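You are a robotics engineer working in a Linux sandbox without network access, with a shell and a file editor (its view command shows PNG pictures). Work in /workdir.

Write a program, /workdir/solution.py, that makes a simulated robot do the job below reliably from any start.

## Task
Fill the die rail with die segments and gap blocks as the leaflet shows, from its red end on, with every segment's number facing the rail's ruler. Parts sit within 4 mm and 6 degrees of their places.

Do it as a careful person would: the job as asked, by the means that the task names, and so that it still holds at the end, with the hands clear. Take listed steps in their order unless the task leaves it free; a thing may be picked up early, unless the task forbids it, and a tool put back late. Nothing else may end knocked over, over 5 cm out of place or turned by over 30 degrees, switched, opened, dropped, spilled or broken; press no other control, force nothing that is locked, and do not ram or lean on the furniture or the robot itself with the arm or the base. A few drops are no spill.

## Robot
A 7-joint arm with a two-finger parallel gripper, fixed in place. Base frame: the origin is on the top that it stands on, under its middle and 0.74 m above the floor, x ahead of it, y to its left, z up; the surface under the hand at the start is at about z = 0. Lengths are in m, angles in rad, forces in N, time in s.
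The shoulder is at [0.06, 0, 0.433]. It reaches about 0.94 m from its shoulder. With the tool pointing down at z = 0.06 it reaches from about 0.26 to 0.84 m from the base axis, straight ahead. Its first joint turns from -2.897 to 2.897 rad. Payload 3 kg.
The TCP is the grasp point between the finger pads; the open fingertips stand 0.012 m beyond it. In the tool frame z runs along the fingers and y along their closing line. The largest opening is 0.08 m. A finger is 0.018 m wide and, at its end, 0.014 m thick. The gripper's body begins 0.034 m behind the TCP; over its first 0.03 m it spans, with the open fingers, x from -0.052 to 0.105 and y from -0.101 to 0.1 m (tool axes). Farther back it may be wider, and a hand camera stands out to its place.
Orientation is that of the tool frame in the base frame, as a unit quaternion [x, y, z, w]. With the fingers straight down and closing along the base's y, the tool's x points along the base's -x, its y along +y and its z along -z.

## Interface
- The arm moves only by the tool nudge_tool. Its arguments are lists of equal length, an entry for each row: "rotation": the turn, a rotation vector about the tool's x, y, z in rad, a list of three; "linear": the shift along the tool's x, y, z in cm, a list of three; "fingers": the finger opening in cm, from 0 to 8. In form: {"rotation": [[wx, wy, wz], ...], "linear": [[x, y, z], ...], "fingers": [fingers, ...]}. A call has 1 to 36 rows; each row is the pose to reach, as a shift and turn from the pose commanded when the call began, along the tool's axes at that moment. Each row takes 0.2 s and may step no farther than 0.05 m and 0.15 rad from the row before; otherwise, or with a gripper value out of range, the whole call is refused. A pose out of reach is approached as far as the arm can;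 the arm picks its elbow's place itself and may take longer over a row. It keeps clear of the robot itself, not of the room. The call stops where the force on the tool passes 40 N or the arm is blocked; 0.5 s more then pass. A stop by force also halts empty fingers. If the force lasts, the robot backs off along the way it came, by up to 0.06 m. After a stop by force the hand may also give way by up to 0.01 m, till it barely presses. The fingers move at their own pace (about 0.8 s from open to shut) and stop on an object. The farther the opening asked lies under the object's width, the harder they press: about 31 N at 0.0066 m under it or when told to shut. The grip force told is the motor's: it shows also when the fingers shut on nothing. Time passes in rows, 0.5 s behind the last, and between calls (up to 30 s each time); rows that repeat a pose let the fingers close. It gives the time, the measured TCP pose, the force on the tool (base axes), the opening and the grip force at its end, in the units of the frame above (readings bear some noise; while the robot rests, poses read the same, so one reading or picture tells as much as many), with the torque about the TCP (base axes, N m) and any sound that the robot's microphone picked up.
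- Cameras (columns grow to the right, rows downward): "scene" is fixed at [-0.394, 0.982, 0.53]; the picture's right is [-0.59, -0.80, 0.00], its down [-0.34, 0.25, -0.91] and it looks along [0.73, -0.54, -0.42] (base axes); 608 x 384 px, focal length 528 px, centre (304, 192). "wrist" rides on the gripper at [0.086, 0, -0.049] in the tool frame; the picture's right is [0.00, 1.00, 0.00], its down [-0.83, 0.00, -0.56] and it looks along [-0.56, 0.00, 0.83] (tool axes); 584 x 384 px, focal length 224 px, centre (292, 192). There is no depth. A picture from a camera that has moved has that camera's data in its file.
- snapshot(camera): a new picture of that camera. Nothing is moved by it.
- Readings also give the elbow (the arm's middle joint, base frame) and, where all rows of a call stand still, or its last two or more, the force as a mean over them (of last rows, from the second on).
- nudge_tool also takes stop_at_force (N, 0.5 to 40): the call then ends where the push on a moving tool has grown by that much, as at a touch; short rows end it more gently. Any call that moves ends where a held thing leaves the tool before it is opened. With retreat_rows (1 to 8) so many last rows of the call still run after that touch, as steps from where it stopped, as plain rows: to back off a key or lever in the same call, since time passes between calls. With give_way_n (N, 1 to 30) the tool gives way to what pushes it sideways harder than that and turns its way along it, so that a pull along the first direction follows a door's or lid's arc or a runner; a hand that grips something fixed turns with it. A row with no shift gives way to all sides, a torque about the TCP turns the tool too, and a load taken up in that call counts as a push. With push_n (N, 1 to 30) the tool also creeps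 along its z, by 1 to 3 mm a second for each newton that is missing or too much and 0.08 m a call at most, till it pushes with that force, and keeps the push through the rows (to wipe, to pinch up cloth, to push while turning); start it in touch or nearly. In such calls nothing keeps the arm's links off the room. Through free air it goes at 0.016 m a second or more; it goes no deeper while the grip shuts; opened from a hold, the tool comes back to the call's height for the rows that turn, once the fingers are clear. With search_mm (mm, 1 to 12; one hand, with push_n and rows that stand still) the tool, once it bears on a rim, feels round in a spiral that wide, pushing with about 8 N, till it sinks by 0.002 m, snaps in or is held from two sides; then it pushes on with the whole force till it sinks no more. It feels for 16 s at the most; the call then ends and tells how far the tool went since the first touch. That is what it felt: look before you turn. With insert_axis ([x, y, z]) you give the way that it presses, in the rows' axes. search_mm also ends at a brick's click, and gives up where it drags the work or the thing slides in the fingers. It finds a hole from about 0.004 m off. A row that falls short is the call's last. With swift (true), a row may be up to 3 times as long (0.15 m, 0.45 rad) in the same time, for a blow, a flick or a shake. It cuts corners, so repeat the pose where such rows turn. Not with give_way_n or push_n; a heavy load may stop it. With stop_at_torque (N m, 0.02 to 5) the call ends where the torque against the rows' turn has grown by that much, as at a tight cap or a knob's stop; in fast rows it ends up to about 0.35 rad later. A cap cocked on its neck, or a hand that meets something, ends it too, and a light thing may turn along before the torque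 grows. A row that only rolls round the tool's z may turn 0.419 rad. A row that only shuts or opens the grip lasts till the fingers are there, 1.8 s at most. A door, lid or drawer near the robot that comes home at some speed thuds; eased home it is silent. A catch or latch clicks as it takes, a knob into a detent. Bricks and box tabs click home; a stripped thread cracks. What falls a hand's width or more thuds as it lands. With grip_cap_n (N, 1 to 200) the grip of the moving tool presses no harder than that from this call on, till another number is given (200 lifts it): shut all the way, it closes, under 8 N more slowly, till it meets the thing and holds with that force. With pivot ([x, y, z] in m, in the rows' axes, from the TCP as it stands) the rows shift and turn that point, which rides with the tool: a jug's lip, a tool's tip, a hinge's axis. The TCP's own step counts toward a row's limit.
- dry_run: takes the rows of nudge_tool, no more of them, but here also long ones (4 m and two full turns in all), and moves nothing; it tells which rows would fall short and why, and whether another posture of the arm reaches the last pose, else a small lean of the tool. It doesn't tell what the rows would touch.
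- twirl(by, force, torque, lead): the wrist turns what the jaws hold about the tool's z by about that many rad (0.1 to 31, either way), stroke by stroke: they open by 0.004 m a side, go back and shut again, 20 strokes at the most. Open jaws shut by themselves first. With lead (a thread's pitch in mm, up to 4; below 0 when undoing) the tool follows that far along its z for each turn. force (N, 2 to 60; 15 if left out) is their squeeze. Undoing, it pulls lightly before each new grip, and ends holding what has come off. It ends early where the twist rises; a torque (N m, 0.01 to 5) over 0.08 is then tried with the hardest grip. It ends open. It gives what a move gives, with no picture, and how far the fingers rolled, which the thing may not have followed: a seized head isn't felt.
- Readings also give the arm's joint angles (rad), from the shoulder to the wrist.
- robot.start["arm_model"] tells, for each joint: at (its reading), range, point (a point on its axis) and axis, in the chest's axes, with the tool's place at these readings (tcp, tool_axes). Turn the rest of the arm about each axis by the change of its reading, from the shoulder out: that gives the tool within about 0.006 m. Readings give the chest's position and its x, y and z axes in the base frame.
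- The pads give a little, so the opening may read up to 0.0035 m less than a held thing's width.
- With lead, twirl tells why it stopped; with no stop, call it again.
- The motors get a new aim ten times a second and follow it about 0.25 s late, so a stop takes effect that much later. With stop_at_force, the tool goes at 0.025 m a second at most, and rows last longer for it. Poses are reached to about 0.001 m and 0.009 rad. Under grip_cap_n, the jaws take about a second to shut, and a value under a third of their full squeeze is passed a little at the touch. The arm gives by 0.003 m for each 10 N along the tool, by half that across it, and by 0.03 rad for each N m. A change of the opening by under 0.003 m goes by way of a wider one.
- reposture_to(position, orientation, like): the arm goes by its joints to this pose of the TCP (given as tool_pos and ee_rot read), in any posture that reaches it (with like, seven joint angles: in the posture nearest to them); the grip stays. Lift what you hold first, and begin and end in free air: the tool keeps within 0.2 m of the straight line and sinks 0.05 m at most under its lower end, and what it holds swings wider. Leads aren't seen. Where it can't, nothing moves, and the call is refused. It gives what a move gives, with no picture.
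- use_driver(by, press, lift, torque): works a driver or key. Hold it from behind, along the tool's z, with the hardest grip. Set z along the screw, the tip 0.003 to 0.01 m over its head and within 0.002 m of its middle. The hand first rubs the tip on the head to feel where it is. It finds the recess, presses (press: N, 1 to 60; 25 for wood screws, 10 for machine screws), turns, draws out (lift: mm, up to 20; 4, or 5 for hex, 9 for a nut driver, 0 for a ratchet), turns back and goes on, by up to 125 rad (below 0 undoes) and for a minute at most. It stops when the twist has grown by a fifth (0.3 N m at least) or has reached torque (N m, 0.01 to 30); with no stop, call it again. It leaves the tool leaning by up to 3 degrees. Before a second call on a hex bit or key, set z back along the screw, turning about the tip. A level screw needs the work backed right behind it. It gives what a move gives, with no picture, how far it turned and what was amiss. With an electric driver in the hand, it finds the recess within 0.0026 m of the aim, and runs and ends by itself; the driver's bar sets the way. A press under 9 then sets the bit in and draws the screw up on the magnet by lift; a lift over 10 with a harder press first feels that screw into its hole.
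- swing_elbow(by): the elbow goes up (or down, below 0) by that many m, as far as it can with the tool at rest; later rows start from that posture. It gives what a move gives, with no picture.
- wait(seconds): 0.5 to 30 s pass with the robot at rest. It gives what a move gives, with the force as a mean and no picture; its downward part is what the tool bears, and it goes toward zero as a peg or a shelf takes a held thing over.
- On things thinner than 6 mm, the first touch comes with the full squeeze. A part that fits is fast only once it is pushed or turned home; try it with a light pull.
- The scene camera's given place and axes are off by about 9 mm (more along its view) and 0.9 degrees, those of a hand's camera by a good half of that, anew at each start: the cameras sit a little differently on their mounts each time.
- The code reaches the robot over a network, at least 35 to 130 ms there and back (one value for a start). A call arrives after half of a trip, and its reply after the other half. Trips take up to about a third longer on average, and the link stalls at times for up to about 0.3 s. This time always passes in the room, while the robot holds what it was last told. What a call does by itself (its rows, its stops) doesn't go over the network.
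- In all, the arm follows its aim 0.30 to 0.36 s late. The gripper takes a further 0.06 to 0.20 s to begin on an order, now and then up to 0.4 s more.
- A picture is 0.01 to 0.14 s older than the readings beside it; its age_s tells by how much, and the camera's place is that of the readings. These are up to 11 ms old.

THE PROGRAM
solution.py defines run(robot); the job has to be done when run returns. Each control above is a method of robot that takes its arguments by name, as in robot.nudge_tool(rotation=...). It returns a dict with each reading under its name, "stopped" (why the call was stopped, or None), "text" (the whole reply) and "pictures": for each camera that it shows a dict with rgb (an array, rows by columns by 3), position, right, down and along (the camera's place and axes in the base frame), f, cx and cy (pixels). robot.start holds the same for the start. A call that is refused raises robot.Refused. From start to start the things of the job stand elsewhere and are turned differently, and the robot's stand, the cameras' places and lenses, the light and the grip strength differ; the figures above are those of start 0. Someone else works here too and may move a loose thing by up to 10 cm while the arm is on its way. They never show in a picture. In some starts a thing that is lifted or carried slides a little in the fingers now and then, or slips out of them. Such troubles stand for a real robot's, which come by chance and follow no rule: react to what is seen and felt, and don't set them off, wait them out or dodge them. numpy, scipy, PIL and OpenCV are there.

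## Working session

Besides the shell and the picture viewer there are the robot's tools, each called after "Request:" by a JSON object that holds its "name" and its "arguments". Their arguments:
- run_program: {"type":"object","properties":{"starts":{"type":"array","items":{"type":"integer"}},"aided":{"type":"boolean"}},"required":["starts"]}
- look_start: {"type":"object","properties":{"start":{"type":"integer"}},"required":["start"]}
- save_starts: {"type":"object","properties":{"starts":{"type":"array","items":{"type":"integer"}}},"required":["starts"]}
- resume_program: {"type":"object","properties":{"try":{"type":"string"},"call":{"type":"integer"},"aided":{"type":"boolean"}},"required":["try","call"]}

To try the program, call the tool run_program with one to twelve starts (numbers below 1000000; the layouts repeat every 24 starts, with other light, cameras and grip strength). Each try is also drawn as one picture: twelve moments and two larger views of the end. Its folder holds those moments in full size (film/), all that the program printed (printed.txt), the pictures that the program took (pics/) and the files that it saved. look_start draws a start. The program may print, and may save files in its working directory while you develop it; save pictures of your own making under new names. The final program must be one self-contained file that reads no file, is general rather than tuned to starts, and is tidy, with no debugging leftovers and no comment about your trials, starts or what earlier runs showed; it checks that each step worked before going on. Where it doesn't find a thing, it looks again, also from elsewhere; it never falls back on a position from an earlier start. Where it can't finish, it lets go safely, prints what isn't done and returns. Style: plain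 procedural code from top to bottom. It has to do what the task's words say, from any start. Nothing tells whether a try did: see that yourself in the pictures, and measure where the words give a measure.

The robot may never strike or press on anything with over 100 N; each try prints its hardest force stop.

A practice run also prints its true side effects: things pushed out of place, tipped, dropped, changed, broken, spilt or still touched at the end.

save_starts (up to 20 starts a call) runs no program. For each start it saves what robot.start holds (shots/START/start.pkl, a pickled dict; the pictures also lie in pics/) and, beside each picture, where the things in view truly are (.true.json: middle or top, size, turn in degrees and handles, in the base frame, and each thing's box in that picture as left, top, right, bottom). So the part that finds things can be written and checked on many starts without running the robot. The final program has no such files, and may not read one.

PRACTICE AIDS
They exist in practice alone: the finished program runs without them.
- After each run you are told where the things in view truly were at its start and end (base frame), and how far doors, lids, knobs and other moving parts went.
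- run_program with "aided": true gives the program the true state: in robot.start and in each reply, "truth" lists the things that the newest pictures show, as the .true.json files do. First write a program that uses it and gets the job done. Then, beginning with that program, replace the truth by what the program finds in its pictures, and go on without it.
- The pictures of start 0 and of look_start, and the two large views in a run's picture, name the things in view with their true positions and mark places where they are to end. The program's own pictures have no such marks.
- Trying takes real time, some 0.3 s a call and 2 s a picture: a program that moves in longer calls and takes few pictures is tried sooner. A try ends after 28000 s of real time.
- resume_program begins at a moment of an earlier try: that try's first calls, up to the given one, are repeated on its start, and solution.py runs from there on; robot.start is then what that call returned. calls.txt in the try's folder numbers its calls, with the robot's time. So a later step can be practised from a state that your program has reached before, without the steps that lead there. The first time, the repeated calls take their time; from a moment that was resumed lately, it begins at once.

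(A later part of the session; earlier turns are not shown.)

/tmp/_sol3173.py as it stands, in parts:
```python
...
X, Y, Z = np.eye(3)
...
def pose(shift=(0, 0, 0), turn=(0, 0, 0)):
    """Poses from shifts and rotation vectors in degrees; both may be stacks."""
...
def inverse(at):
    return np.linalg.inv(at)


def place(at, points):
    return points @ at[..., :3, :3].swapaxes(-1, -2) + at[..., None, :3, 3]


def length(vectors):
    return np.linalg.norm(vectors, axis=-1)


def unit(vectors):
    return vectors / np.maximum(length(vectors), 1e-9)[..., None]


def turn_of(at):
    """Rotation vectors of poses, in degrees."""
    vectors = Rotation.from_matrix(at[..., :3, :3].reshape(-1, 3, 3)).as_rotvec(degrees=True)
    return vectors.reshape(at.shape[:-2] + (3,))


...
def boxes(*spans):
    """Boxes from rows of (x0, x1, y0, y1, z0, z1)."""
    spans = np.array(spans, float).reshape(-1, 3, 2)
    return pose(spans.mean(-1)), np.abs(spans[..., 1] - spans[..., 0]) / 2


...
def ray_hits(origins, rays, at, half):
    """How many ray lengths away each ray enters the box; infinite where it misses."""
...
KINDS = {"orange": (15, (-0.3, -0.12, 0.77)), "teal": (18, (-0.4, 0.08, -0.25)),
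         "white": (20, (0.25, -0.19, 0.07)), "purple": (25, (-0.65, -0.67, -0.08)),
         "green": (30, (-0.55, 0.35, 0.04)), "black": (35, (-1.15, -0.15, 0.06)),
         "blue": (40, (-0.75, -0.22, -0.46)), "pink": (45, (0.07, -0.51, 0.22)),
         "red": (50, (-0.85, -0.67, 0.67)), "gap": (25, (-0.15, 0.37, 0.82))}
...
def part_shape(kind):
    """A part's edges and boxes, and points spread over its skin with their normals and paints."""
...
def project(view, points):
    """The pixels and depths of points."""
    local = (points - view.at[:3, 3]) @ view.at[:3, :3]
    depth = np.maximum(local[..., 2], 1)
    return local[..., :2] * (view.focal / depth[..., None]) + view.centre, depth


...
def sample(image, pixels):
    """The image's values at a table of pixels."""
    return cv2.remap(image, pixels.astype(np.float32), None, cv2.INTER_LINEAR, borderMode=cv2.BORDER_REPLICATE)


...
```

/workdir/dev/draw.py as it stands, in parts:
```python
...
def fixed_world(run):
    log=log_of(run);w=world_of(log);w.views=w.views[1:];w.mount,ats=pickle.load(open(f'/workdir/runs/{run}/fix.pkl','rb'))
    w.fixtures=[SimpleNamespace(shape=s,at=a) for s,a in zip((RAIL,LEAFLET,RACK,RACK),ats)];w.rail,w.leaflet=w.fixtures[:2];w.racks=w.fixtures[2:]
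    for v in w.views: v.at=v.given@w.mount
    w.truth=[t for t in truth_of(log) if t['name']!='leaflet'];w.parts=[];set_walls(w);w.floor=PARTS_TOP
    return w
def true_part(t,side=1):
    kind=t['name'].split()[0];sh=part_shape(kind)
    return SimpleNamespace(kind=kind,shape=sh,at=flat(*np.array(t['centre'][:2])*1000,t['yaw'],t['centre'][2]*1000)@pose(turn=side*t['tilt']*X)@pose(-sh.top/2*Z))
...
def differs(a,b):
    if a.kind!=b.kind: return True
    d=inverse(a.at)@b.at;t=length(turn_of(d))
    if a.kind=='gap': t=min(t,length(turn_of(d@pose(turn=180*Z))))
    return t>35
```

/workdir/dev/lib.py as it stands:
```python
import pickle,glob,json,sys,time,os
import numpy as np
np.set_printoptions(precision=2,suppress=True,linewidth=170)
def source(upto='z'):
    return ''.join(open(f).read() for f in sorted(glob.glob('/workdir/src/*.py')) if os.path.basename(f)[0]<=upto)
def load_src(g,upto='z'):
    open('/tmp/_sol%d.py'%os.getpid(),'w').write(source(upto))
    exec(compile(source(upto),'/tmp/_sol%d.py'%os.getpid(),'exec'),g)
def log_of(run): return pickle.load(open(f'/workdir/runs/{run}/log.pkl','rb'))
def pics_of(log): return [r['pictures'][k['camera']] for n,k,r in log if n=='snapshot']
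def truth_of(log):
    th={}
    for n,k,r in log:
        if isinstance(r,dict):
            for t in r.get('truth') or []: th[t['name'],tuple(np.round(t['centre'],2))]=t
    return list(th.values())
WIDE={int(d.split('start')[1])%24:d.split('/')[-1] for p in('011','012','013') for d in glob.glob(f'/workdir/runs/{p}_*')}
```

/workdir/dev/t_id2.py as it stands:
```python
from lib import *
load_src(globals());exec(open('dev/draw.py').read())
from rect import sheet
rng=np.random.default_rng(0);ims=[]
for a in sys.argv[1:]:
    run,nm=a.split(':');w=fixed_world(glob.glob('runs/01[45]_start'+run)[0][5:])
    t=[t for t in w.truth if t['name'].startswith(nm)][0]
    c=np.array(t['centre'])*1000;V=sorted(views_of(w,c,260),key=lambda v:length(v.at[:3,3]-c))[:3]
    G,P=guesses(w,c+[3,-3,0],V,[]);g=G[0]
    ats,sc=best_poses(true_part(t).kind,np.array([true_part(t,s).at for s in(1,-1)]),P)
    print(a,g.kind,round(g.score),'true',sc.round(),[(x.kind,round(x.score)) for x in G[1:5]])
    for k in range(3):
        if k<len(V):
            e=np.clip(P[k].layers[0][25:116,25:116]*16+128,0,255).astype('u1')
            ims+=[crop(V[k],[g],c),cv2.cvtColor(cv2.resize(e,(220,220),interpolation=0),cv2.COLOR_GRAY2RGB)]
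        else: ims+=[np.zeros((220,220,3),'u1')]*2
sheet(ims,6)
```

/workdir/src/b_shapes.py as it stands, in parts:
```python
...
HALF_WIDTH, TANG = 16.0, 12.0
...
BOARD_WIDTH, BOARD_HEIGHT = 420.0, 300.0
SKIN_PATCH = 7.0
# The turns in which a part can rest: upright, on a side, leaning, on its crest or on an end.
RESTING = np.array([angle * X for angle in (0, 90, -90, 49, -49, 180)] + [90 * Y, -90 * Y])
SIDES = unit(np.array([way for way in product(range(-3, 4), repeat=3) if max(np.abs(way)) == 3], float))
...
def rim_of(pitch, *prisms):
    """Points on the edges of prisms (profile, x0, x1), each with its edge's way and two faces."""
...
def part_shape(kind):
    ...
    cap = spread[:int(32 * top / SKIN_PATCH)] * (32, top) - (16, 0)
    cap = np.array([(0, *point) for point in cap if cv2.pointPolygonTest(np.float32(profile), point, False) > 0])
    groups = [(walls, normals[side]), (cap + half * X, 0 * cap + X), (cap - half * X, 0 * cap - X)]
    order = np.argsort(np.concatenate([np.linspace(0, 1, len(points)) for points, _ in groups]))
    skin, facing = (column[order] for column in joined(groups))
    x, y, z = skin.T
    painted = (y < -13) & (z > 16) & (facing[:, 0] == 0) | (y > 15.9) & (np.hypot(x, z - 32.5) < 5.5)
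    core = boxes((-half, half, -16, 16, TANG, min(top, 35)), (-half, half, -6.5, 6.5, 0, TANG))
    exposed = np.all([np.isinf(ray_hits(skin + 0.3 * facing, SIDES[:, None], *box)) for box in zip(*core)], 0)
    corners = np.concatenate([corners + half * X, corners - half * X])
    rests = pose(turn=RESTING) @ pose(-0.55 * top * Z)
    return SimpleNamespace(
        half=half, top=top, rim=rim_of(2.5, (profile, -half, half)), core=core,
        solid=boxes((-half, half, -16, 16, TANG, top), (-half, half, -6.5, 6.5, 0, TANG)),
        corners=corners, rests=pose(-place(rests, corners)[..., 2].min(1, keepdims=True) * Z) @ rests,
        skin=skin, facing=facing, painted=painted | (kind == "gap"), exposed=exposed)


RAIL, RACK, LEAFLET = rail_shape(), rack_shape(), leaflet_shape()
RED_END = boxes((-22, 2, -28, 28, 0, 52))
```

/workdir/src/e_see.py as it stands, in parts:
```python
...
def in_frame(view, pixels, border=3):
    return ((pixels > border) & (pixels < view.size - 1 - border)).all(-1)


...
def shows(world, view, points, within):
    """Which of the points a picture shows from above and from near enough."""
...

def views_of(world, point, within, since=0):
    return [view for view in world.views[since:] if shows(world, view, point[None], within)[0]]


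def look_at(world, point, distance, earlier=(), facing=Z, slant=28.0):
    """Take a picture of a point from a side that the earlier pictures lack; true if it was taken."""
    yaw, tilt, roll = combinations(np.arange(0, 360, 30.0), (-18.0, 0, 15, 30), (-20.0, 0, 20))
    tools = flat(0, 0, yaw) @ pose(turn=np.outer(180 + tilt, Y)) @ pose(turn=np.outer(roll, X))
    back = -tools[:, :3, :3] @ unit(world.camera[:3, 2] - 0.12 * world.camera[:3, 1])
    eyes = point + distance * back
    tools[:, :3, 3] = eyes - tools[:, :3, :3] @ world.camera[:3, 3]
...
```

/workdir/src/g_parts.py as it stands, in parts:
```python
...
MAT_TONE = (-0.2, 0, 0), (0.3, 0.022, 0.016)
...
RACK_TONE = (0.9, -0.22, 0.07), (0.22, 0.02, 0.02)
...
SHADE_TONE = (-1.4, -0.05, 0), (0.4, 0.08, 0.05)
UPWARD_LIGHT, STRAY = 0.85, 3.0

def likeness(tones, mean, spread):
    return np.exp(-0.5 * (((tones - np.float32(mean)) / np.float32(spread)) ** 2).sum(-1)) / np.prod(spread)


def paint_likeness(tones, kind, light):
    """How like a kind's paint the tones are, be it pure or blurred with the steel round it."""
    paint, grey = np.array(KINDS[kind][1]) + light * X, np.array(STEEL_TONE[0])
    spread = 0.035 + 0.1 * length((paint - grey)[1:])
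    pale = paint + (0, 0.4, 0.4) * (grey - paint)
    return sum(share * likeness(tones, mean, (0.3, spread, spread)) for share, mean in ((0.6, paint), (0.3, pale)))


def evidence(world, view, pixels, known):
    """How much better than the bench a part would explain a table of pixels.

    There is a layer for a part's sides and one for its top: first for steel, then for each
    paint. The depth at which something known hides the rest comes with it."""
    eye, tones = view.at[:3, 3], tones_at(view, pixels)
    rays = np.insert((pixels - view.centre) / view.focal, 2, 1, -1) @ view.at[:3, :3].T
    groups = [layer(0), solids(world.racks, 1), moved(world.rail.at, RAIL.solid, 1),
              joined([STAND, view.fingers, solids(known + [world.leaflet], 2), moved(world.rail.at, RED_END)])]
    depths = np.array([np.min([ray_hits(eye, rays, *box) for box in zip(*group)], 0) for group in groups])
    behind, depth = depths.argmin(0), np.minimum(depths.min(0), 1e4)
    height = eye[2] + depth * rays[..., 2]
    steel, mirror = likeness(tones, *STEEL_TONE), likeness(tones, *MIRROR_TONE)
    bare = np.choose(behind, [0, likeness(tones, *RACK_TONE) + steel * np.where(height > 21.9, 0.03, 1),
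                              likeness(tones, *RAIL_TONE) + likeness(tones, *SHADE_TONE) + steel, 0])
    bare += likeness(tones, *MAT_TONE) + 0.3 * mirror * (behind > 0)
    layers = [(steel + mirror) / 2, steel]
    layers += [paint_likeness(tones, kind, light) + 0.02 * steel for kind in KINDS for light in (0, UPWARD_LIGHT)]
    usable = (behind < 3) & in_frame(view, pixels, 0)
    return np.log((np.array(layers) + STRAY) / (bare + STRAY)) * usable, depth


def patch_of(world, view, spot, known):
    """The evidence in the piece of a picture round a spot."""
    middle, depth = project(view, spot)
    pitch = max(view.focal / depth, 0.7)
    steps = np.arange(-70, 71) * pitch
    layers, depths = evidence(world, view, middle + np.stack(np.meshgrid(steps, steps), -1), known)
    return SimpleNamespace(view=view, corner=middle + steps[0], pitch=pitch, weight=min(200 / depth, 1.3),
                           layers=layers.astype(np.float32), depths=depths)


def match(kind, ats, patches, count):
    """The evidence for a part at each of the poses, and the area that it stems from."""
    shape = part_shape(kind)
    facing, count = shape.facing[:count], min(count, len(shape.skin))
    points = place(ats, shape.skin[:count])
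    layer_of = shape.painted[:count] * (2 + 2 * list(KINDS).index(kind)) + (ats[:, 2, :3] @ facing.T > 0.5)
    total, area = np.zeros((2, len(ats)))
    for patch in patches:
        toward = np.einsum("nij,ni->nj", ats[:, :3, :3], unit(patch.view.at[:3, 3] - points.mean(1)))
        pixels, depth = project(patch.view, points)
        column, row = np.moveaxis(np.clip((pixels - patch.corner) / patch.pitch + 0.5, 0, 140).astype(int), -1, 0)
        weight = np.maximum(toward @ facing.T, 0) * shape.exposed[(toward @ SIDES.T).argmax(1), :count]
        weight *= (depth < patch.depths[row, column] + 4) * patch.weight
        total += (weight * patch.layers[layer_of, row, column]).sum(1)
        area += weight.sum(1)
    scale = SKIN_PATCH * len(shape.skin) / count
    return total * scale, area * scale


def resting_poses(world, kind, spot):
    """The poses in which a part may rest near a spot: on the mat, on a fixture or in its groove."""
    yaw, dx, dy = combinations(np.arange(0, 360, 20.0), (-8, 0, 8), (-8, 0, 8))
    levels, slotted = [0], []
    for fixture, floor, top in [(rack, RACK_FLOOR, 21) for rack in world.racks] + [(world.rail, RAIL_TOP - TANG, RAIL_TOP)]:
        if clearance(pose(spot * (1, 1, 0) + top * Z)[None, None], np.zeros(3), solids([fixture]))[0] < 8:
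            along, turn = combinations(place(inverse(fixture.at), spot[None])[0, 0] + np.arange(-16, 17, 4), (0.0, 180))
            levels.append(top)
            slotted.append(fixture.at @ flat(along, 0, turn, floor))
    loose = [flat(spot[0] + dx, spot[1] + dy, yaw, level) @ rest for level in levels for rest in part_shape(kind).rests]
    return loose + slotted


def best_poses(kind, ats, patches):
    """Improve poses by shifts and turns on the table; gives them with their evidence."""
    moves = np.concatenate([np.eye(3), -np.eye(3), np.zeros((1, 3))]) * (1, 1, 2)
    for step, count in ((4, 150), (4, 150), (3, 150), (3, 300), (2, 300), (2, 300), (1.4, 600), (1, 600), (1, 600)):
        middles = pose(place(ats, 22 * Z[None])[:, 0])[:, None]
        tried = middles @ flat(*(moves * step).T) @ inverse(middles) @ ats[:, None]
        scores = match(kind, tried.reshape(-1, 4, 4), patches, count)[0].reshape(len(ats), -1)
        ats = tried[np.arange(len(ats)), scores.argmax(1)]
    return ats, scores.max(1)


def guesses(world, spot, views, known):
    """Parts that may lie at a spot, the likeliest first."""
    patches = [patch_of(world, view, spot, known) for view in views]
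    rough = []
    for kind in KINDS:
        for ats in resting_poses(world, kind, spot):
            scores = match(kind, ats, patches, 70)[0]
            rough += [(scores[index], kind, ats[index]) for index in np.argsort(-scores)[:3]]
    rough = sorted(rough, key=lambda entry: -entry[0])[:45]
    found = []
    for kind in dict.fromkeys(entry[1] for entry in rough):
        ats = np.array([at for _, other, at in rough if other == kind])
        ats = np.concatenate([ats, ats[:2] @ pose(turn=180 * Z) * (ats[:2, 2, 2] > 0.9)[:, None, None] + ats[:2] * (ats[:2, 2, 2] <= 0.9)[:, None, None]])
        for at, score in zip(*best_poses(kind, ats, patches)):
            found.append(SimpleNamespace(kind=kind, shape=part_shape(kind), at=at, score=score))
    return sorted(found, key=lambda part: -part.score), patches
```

View /workdir/dev/a.png

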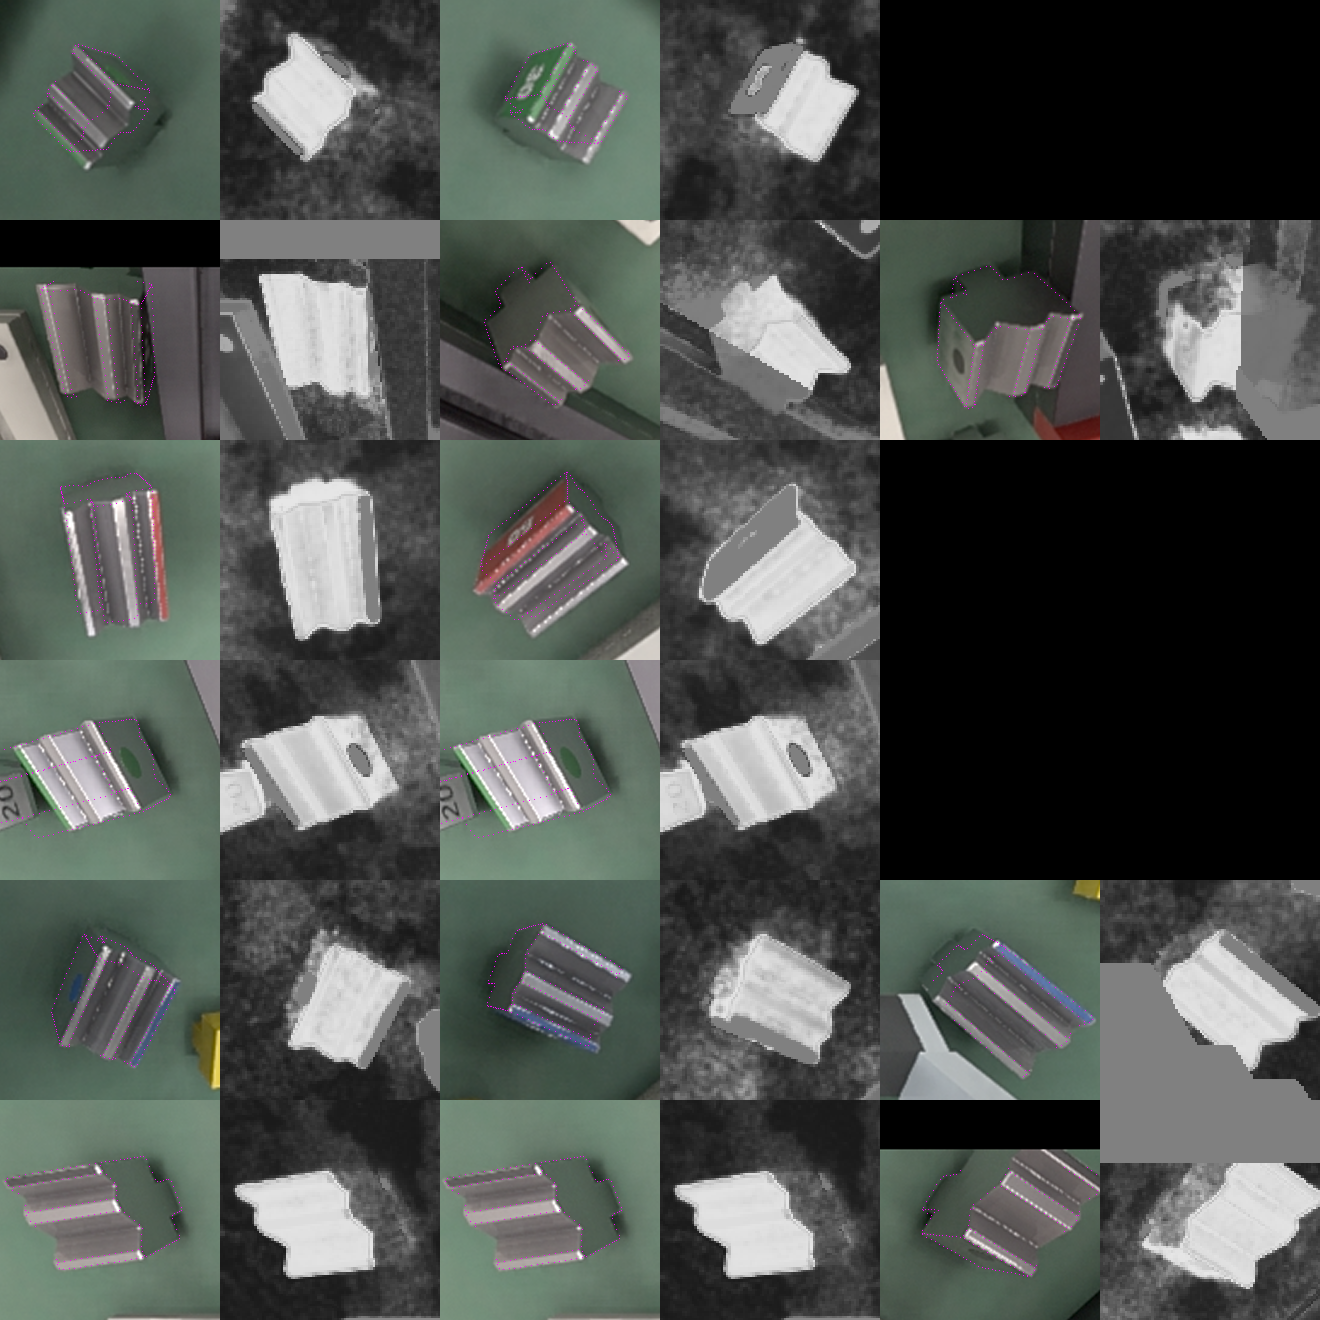

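```bash
cd /workdir; python - <<'E'
s=open('src/g_parts.py').read()
s=s.replace('''    bare += likeness(tones, *MAT_TONE) + 0.3 * mirror * (behind > 0)
    layers = [(steel + mirror) / 2, steel]
    layers += [paint_likeness(tones, kind, light) + 0.02 * steel for kind in KINDS for light in (0, UPWARD_LIGHT)]
    usable = (behind < 3) & in_frame(view, pixels, 0)
    return np.log((np.array(layers) + STRAY) / (bare + STRAY)) * usable, depth
''','''    mat = likeness(tones, *MAT_TONE)
    bare += mat + mirror * np.where(behind > 0, 0.3, 0.03)
    layers = [(steel + mirror + mat) / 2, steel]
    layers += [PG * paint_likeness(tones, kind, light) + PS * steel for kind in KINDS for light in (0, UPWARD_LIGHT)]
    usable = (behind < 3) & in_frame(view, pixels, 0)
    return np.log((np.array(layers) + STRAY) / (bare + STRAY)) * usable, depth
''')
s=s.replace("UPWARD_LIGHT, STRAY = 0.85, 3.0","UPWARD_LIGHT, STRAY = 0.85, 10.0\nPG, PS = 10, 0.01")
s=s.replace("spread = 0.035 + 0.1 * length((paint - grey)[1:])","spread = 0.03 + 0.1 * length((paint - grey)[1:])")
s=s.replace("return sum(share * likeness(tones, mean, (0.3, spread, spread)) for share, mean in ((0.6, paint), (0.3, pale)))",
"return sum(share * likeness(tones, mean, (0.3, spread, spread)) for share, mean in ((0.6, paint), (0.3, pale))) * (spread / 0.1) ** 2")
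a=s.index("    rough = []");b=s.index("    return sorted(found")
s=s[:a]+'''    found = []
    for kind in KINDS:
        ats = np.array([ats[index] for ats in resting_poses(world, kind, spot)
                        for index in np.argsort(-match(kind, ats, patches, 60)[0])[:3]])
        for rounds, kept in ((((5, 120), (4, 120), (3, 120)), 5), (((2, 300), (2, 300), (1.2, 600), (1, 600)), 5)):
            ats, scores = best_poses(kind, ats, patches, rounds)
            order = np.argsort(-scores)[:kept]
            ats, scores = ats[order], scores[order]
        found += [SimpleNamespace(kind=kind, shape=part_shape(kind), at=at, score=score) for at, score in zip(ats, scores)]
'''+s[b:]
s=s.replace("def best_poses(kind, ats, patches):","def best_poses(kind, ats, patches, rounds=((2, 300), (2, 300), (1.2, 600), (1, 600))):")
s=s.replace("for step, count in ((4, 150), (4, 150), (3, 150), (3, 300), (2, 300), (2, 300), (1.4, 600), (1, 600), (1, 600)):","for step, count in rounds:")
open('src/g_parts.py','w').write(s)
s=open('src/e_see.py').read()
s=s.replace('''def views_of(world, point, within, since=0):
    return [view for view in world.views[since:] if shows(world, view, point[None], within)[0]]
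''','''def views_of(world, point, within, since=0):
    """The pictures that show a point, the newest first and only one from each side."""
    views = []
    for view in world.views[since:][::-1]:
        way = unit(view.at[:3, 3] - point)
        if shows(world, view, point[None], within)[0] \\
                and all(way @ unit(other.at[:3, 3] - point) < 0.98 for other in views):
            views.append(view)
    return views
''')
open('src/e_see.py','w').write(s)
E
cat > dev/t_id.py <<'E'
from lib import *
load_src(globals());exec(open('dev/draw.py').read())
for a in sys.argv[3:]: exec(a)
rng=np.random.default_rng(0)
for d in sorted(glob.glob('runs/'+sys.argv[1])):
    w=fixed_world(d[5:]);out=[];t0=time.time()
    for t in w.truth:
        c=np.array(t['centre'])*1000;spot=c+np.r_[rng.normal(0,4,2),0]
        V=views_of(w,c,260)
        V=sorted(V,key=lambda v:length(v.at[:3,3]-c))[:int(sys.argv[2])]
        if len(V)<2: continue
        G,P=guesses(w,spot,V,[]);g=G[0];r=next((x for x in G if differs(x,g)),None)
        cands=[true_part(t,s) for s in (1,-1)]
        ok=any(not differs(x,g) for x in cands);cen=place(g.at,g.shape.top/2*Z[None])[0]
        sc,ar=match(g.kind,g.at[None],P,2000)
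        m=(g.score-r.score)/g.score if r else 1
        if not ok or m<0.05 or length(cen-c)>3: print(d[-2:],t['name'][:6],round(t['tilt']),len(V),'OK ' if ok else 'BAD',g.kind,'err %.1f'%length(cen-c),'mean %.1f'%(sc/ar)[0],'margin %.2f'%m,r and r.kind,r and round(length(turn_of(inverse(g.at)@r.at))),'true %.2f'%(best_poses(cands[0].kind,np.array([x.at for x in cands]),P)[1].max()/g.score))
        out.append((sc/ar)[0])
    print(d[5:],np.array(out).round(1),'%.1f s each'%((time.time()-t0)/len(out)))
E
cat > dev/both.sh <<'E'
#!/bin/bash
export OMP_NUM_THREADS=1 OPENBLAS_NUM_THREADS=1
s=$1; shift
(python $s '01[45]_start[468][0-9]' "$@" > /tmp/o1 2>&1; python $s '01[45]_start5[01]' "$@" >> /tmp/o1 2>&1 ) & python $s '01[45]_start5[2-9]' "$@" >/tmp/o2 2>&1; wait; cat /tmp/o1 /tmp/o2
E
chmod +x dev/both.sh; dev/both.sh dev/t_id.py 3
```

```text
014_start48 [3.6 3.4 3.9 3.  3.  2.9 4.3 2.8 3.7 2.6 1.7] 2.0 s each
015_start49 [2.9 3.8 4.5 3.8 3.2 3.1 4.4 2.6 4.2 1.4 1.3] 1.9 s each
65 red di 90 2 BAD red err 12.0 mean 3.5 margin 0.03 pink 6 true 1.01
65 purple 0 3 BAD black err 17.8 mean 2.2 margin 0.00 black 180 true 0.93
65 black  0 3 BAD black err 7.9 mean 2.9 margin 0.01 blue 4 true 0.98
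65 teal d 0 2 BAD black err 12.4 mean 0.9 margin 0.16 purple 156 true 0.83
015_start65 [3.5 3.4 4.3 3.1 3.2 3.  4.  2.2 2.9 1.4 0.9] 1.6 s each
69 teal d 0 2 BAD black err 9.1 mean 1.0 margin 0.07 black 90 true 0.86
015_start69 [2.2 3.1 4.3 2.9 4.  2.8 4.3 3.3 2.  2.5 1. ] 1.6 s each
82 red di 0 2 OK  red err 0.0 mean 3.5 margin 0.04 pink 0 true 1.00
82 purple 0 2 BAD white err 1.8 mean 3.5 margin 0.01 purple 180 true 1.30
015_start82 [3.5 3.3 4.6 3.4 3.3 3.2 4.4 3.5 3.6 1.3 1.5] 1.7 s each
50 black  0 3 BAD black err 5.6 mean 2.2 margin 0.04 black 180 true 1.02
014_start50 [3.3 2.8 4.4 3.2 2.4 3.6 4.5 3.4 2.2 2.2 1.3] 1.8 s each
51 black  0 2 BAD green err 3.3 mean 3.3 margin 0.01 black 12 true 1.20
015_start51 [3.7 2.7 4.4 2.3 2.9 4.2 3.3 3.3 1.8 2.4] 1.7 s each
52 white  0 2 OK  white err 0.9 mean 3.7 margin 0.05 white 90 true 1.01
52 purple 0 3 BAD purple err 1.6 mean 2.7 margin 0.06 white 4 true 1.26
015_start52 [3.9 3.7 4.  4.1 2.6 3.7 4.6 2.7 3.  1.8 1.1] 2.1 s each
53 red di 90 2 OK  red err 0.6 mean 3.1 margin 0.05 red 178 true 1.00
53 gap bl 0 3 BAD gap err 1.7 mean 3.6 margin 0.01 gap 144 true 1.23
53 purple 0 3 BAD white err 2.0 mean 2.5 margin 0.01 purple 18 true 1.21
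53 black  0 3 BAD black err 0.9 mean 3.0 margin 0.06 green 6 true 1.06
53 teal d 0 2 BAD black err 15.5 mean 1.0 margin 0.04 blue 93 true 0.68
015_start53 [3.1 3.8 3.6 3.3 3.1 3.4 4.4 2.5 3.  1.8 1. ] 1.7 s each
54 blue d 0 3 BAD black err 2.0 mean 3.3 margin 0.04 black 180 true 1.10
54 black  0 3 BAD black err 5.1 mean 1.8 margin 0.06 black 90 true 0.98
015_start54 [3.3 2.9 4.1 3.3 3.  2.8 4.2 3.1 1.8 0.8 2.4] 1.7 s each
55 green  0 2 BAD green err 6.8 mean 2.7 margin 0.00 green 158 true 1.04
55 teal d 0 2 OK  teal err 9.0 mean 0.7 margin 0.00 white 103 true 0.83
015_start55 [2.9 2.5 4.2 3.1 2.7 2.7 4.4 2.9 3.5 1.8 0.7] 1.4 s each
56 white  90 3 BAD white err 0.4 mean 3.3 margin 0.01 white 180 true 1.00
56 black  0 3 OK  black err 0.5 mean 2.7 margin 0.02 green 8 true 1.12
015_start56 [3.5 3.3 4.3 3.6 2.7 2.9 4.3 3.5 2.7 1.4 1.6] 1.6 s each
57 red di 0 2 OK  red err 0.5 mean 3.4 margin 0.03 red 180 true 1.00
57 pink d 0 3 BAD red err 9.1 mean 1.1 margin 0.01 blue 4 true 0.88
015_start57 [3.4 3.7 4.3 3.2 2.8 2.7 4.2 2.6 2.9 1.1 1.1] 1.6 s each
59 purple 0 2 OK  purple err 0.6 mean 3.3 margin 0.02 purple 49 true 1.00
015_start59 [3.7 2.7 4.2 3.4 2.  3.3 4.2 3.3 3.2 2.  1.4] 1.9 s each
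```

```bash
cd /workdir; python dev/t_id2.py 65:teal 53:teal 57:pink 65:purple 65:black 54:black
```

```text
65:teal blue 3200 true [2779. 2779.] [('green', 2960), ('black', 2949), ('green', 2928), ('white', 2918)]
53:teal black 4360 true [2810. 2810.] [('blue', 4271), ('red', 4228), ('black', 4169), ('black', 4120)]
57:pink pink 9765 true [9426. 9426.] [('blue', 9320), ('pink', 9306), ('pink', 9301), ('black', 9107)]
65:purple blue 12553 true [11097. 11097.] [('pink', 12536), ('black', 11942), ('black', 11883), ('red', 11746)]
65:black black 18832 true [18351. 18351.] [('blue', 18559), ('blue', 18361), ('black', 18196), ('pink', 18019)]
54:black black 9852 true [10011. 10011.] [('black', 9674), ('black', 9674), ('blue', 9415), ('blue', 9385)]
```

View /workdir/dev/a.png

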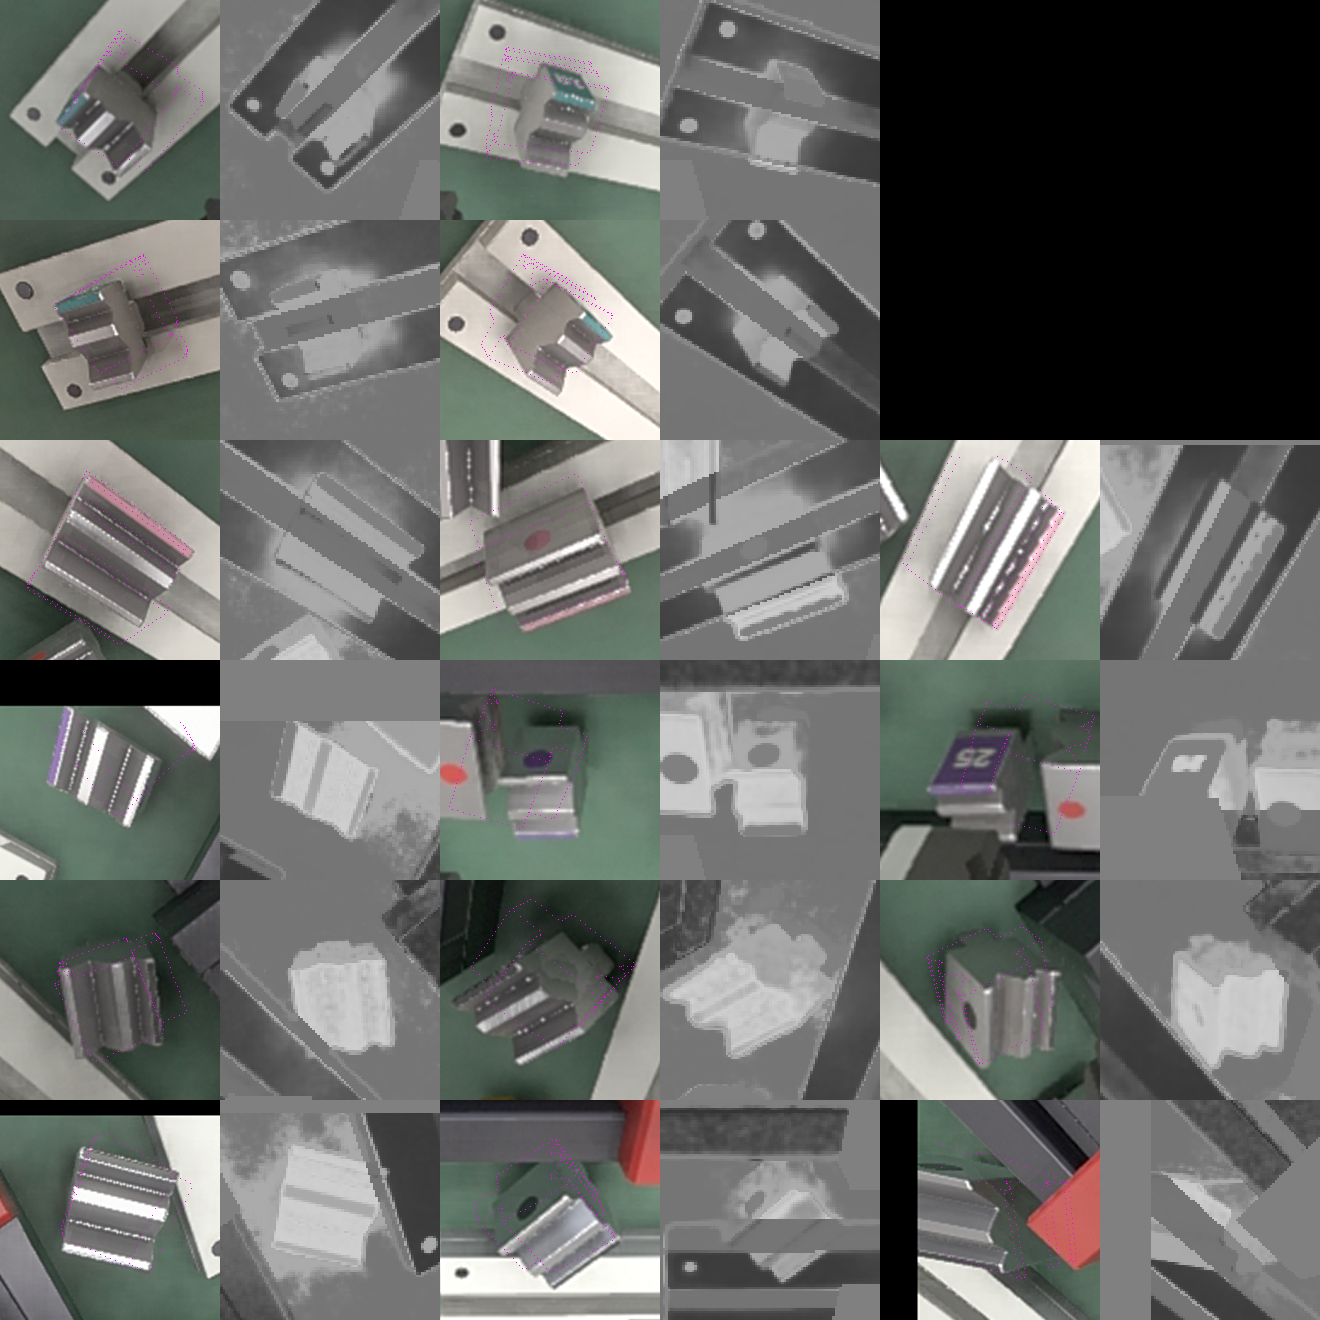

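```bash
cd /workdir; python - <<'E'
s=open('src/b_shapes.py').read()
a=s.index("    exposed = np.all(");b=s.index("RAIL, RACK, LEAFLET = ")
s=s[:a]+'''    rim = rim_of(RIM_PITCH, (profile, -half, half))
    rim = rim[np.argsort(spread[:len(rim), 0])]
    skin_seen, rim_seen = (np.all([np.isinf(ray_hits(points, SIDES[:, None], *box)) for box in zip(*core)], 0)
                           for points in (skin + 0.3 * facing, rim[:, 0] + 0.3 * (rim[:, 2] + rim[:, 3])))
    corners = np.concatenate([corners + half * X, corners - half * X])
    rests = pose(turn=RESTING) @ pose(-0.55 * top * Z)
    return SimpleNamespace(
        half=half, top=top, rim=rim, rim_seen=rim_seen & ((rim[:, 2:] @ SIDES.T).max(1).T > 0.12),
        solid=boxes((-half, half, -16, 16, TANG, top), (-half, half, -6.5, 6.5, 0, TANG)), core=core,
        corners=corners, rests=pose(-place(rests, corners)[..., 2].min(1, keepdims=True) * Z) @ rests,
        skin=skin, facing=facing, painted=painted | (kind == "gap"), skin_seen=skin_seen)


'''+s[b:]
s=s.replace("SKIN_PATCH = 7.0\n","SKIN_PATCH, RIM_PITCH = 7.0, 2.5\n")
open('src/b_shapes.py','w').write(s)
s=open('src/g_parts.py').read()
s=s.replace("steel * np.where(height > 21.9, 0.03, 1)","steel * np.where(height > 21.9, 0.1, 1)")
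s=s.replace("mirror * np.where(behind > 0, 0.3, 0.03)","mirror * np.where(behind > 0, 0.3, 0.1)")
s=s.replace("layers = [(steel + mirror + mat) / 2, steel]","layers = [(steel + mirror + mat) / 2, steel + 0.2 * likeness(tones, *RACK_TONE)]")
s=s.replace("np.log((np.array(layers) + STRAY) / (bare + STRAY)) * usable, depth","(np.log((np.array(layers) + STRAY) / (bare + STRAY)) - AB) * usable, depth")
s=s.replace("PG, PS = 10, 0.01","PG, PS, AB, EW, EB, EC = 10, 0.01, 0.3, 15, 0.1, 0.03")
a=s.index("def patch_of");b=s.index("def resting_poses")
s=s[:a]+'''def patch_of(world, view, spot, known):
    """The evidence and the run of the edges in the piece of a picture round a spot."""
    middle, depth = project(view, spot)
    pitch = max(view.focal / depth, 0.7)
    steps = np.arange(-70, 71) * pitch
    pixels = middle + np.stack(np.meshgrid(steps, steps), -1)
    layers, depths = evidence(world, view, pixels, known)
    down, right = np.gradient(np.log(sample(view.rgb, pixels) + 20), axis=(0, 1))
    slope = right + 1j * down
    run = -(slope ** 2).mean(-1) / ((np.abs(slope) ** 2).mean(-1) + EC ** 2)
    return SimpleNamespace(view=view, corner=middle + steps[0], pitch=pitch, weight=min(200 / depth, 1.3),
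                           layers=layers.astype(np.float32), run=run * (layers[0] != 0), depths=depths)


def cells_of(patch, points):
    """The rows, columns and pixels at which points fall in a patch, and whether they are in sight."""
    pixels, depth = project(patch.view, points)
    column, row = np.moveaxis(np.clip((pixels - patch.corner) / patch.pitch + 0.5, 0, 140).astype(int), -1, 0)
    return row, column, pixels, depth < patch.depths[row, column] + 4


def match(kind, ats, patches, count):
    """The evidence for a part at each of the poses, from so many points of its skin and rim."""
    shape = part_shape(kind)
    facing, rim = shape.facing[:count], shape.rim[:count]
    skin, edges, ahead = (place(ats, points) for points in (shape.skin[:count], rim[:, 0], rim[:, 0] + rim[:, 1]))
    layer_of = shape.painted[:count] * (2 + 2 * list(KINDS).index(kind)) + (ats[:, 2, :3] @ facing.T > 0.5)
    total = np.zeros(len(ats))
    for patch in patches:
        toward = np.einsum("nij,ni->nj", ats[:, :3, :3], unit(patch.view.at[:3, 3] - skin.mean(1)))
        side = (toward @ SIDES.T).argmax(1)
        row, column, _, seen = cells_of(patch, skin)
        weight = np.maximum(toward @ facing.T, 0) * (seen & shape.skin_seen[side, :count])
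        colours = (weight * patch.layers[layer_of, row, column]).mean(1) * len(shape.skin) * SKIN_PATCH
        row, column, pixels, seen = cells_of(patch, edges)
        way = (project(patch.view, ahead)[0] - pixels) @ (1, -1j) / patch.pitch
        along = (way ** 2 * patch.run[row, column]).real / (np.abs(way) + 1e-6) - EB * np.abs(way)
        lines = (along * (seen & shape.rim_seen[side, :count])).mean(1) * len(shape.rim) * RIM_PITCH
        total += patch.weight * (colours + EW * lines)
    return total


'''+s[b:]
s=s.replace("patches, count)[0].reshape","patches, count).reshape").replace("patches, 60)[0])[:3]","patches, 60))[:3]")
open('src/g_parts.py','w').write(s)
s=open('dev/t_id.py').read()
s=s.replace("        sc,ar=match(g.kind,g.at[None],P,2000)\n","        mean=g.score/sum(p.weight for p in P)/1000\n").replace("(sc/ar)[0]","mean")
open('dev/t_id.py','w').write(s)
E
dev/both.sh dev/t_id.py 3
```

```text
014_start48 [12.7  6.3  5.3  9.8  4.2  7.3  6.5  6.1  8.5  9.4  3.6] 4.1 s each
49 black  90 3 OK  black err 0.9 mean 8.9 margin 0.03 black 178 true 1.02
015_start49 [10.5  5.9  6.8 11.3  4.7  8.1  7.   6.4  8.9  5.9  3.9] 4.4 s each
015_start65 [12.7  5.3  6.3  9.7  4.9  7.8  6.8  6.4  8.4  6.4  3. ] 3.4 s each
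015_start69 [ 9.8  5.8  6.9 11.9  5.8  7.   6.3  6.9  7.2  8.4  2.7] 3.7 s each
015_start82 [11.8  5.7  7.6 10.4  2.3  5.7  6.4  7.   8.7  6.   3.3] 3.5 s each
014_start50 [11.7  5.3  6.4  9.4  3.5  8.3  7.4  6.2  6.8  9.3  3. ] 3.9 s each
015_start51 [12.2  5.8  5.9  8.   4.2  6.   6.8  9.6  3.6  8.7] 3.1 s each
015_start52 [13.8  6.6  6.7 13.1  4.4  7.9  6.7  6.7  8.2  6.4  2.9] 4.3 s each
015_start53 [13.7  5.2  6.4  9.6  4.1  8.   7.1  7.3  7.1  7.1  2.8] 4.2 s each
015_start54 [13.8  5.1  6.1  9.1  4.8  6.5  6.3  5.7  6.1  2.5  9.1] 4.0 s each
015_start55 [13.1  3.6  7.1  9.   4.1  7.9  6.9  7.   7.9  7.7  2.3] 3.5 s each
56 white  90 3 OK  white err 0.9 mean 6.1 margin 0.04 white 180 true 1.03
015_start56 [11.5  6.1  6.6 10.3  4.6  7.2  6.4  6.5  7.9  6.1  2.9] 3.6 s each
015_start57 [11.1  6.3  6.7  9.7  3.8  6.1  6.5  6.1  7.7  7.   3.1] 3.7 s each
015_start59 [13.9  5.9  6.6 10.   3.5  8.2  6.4  7.4  7.   8.   3.6] 3.0 s each
```

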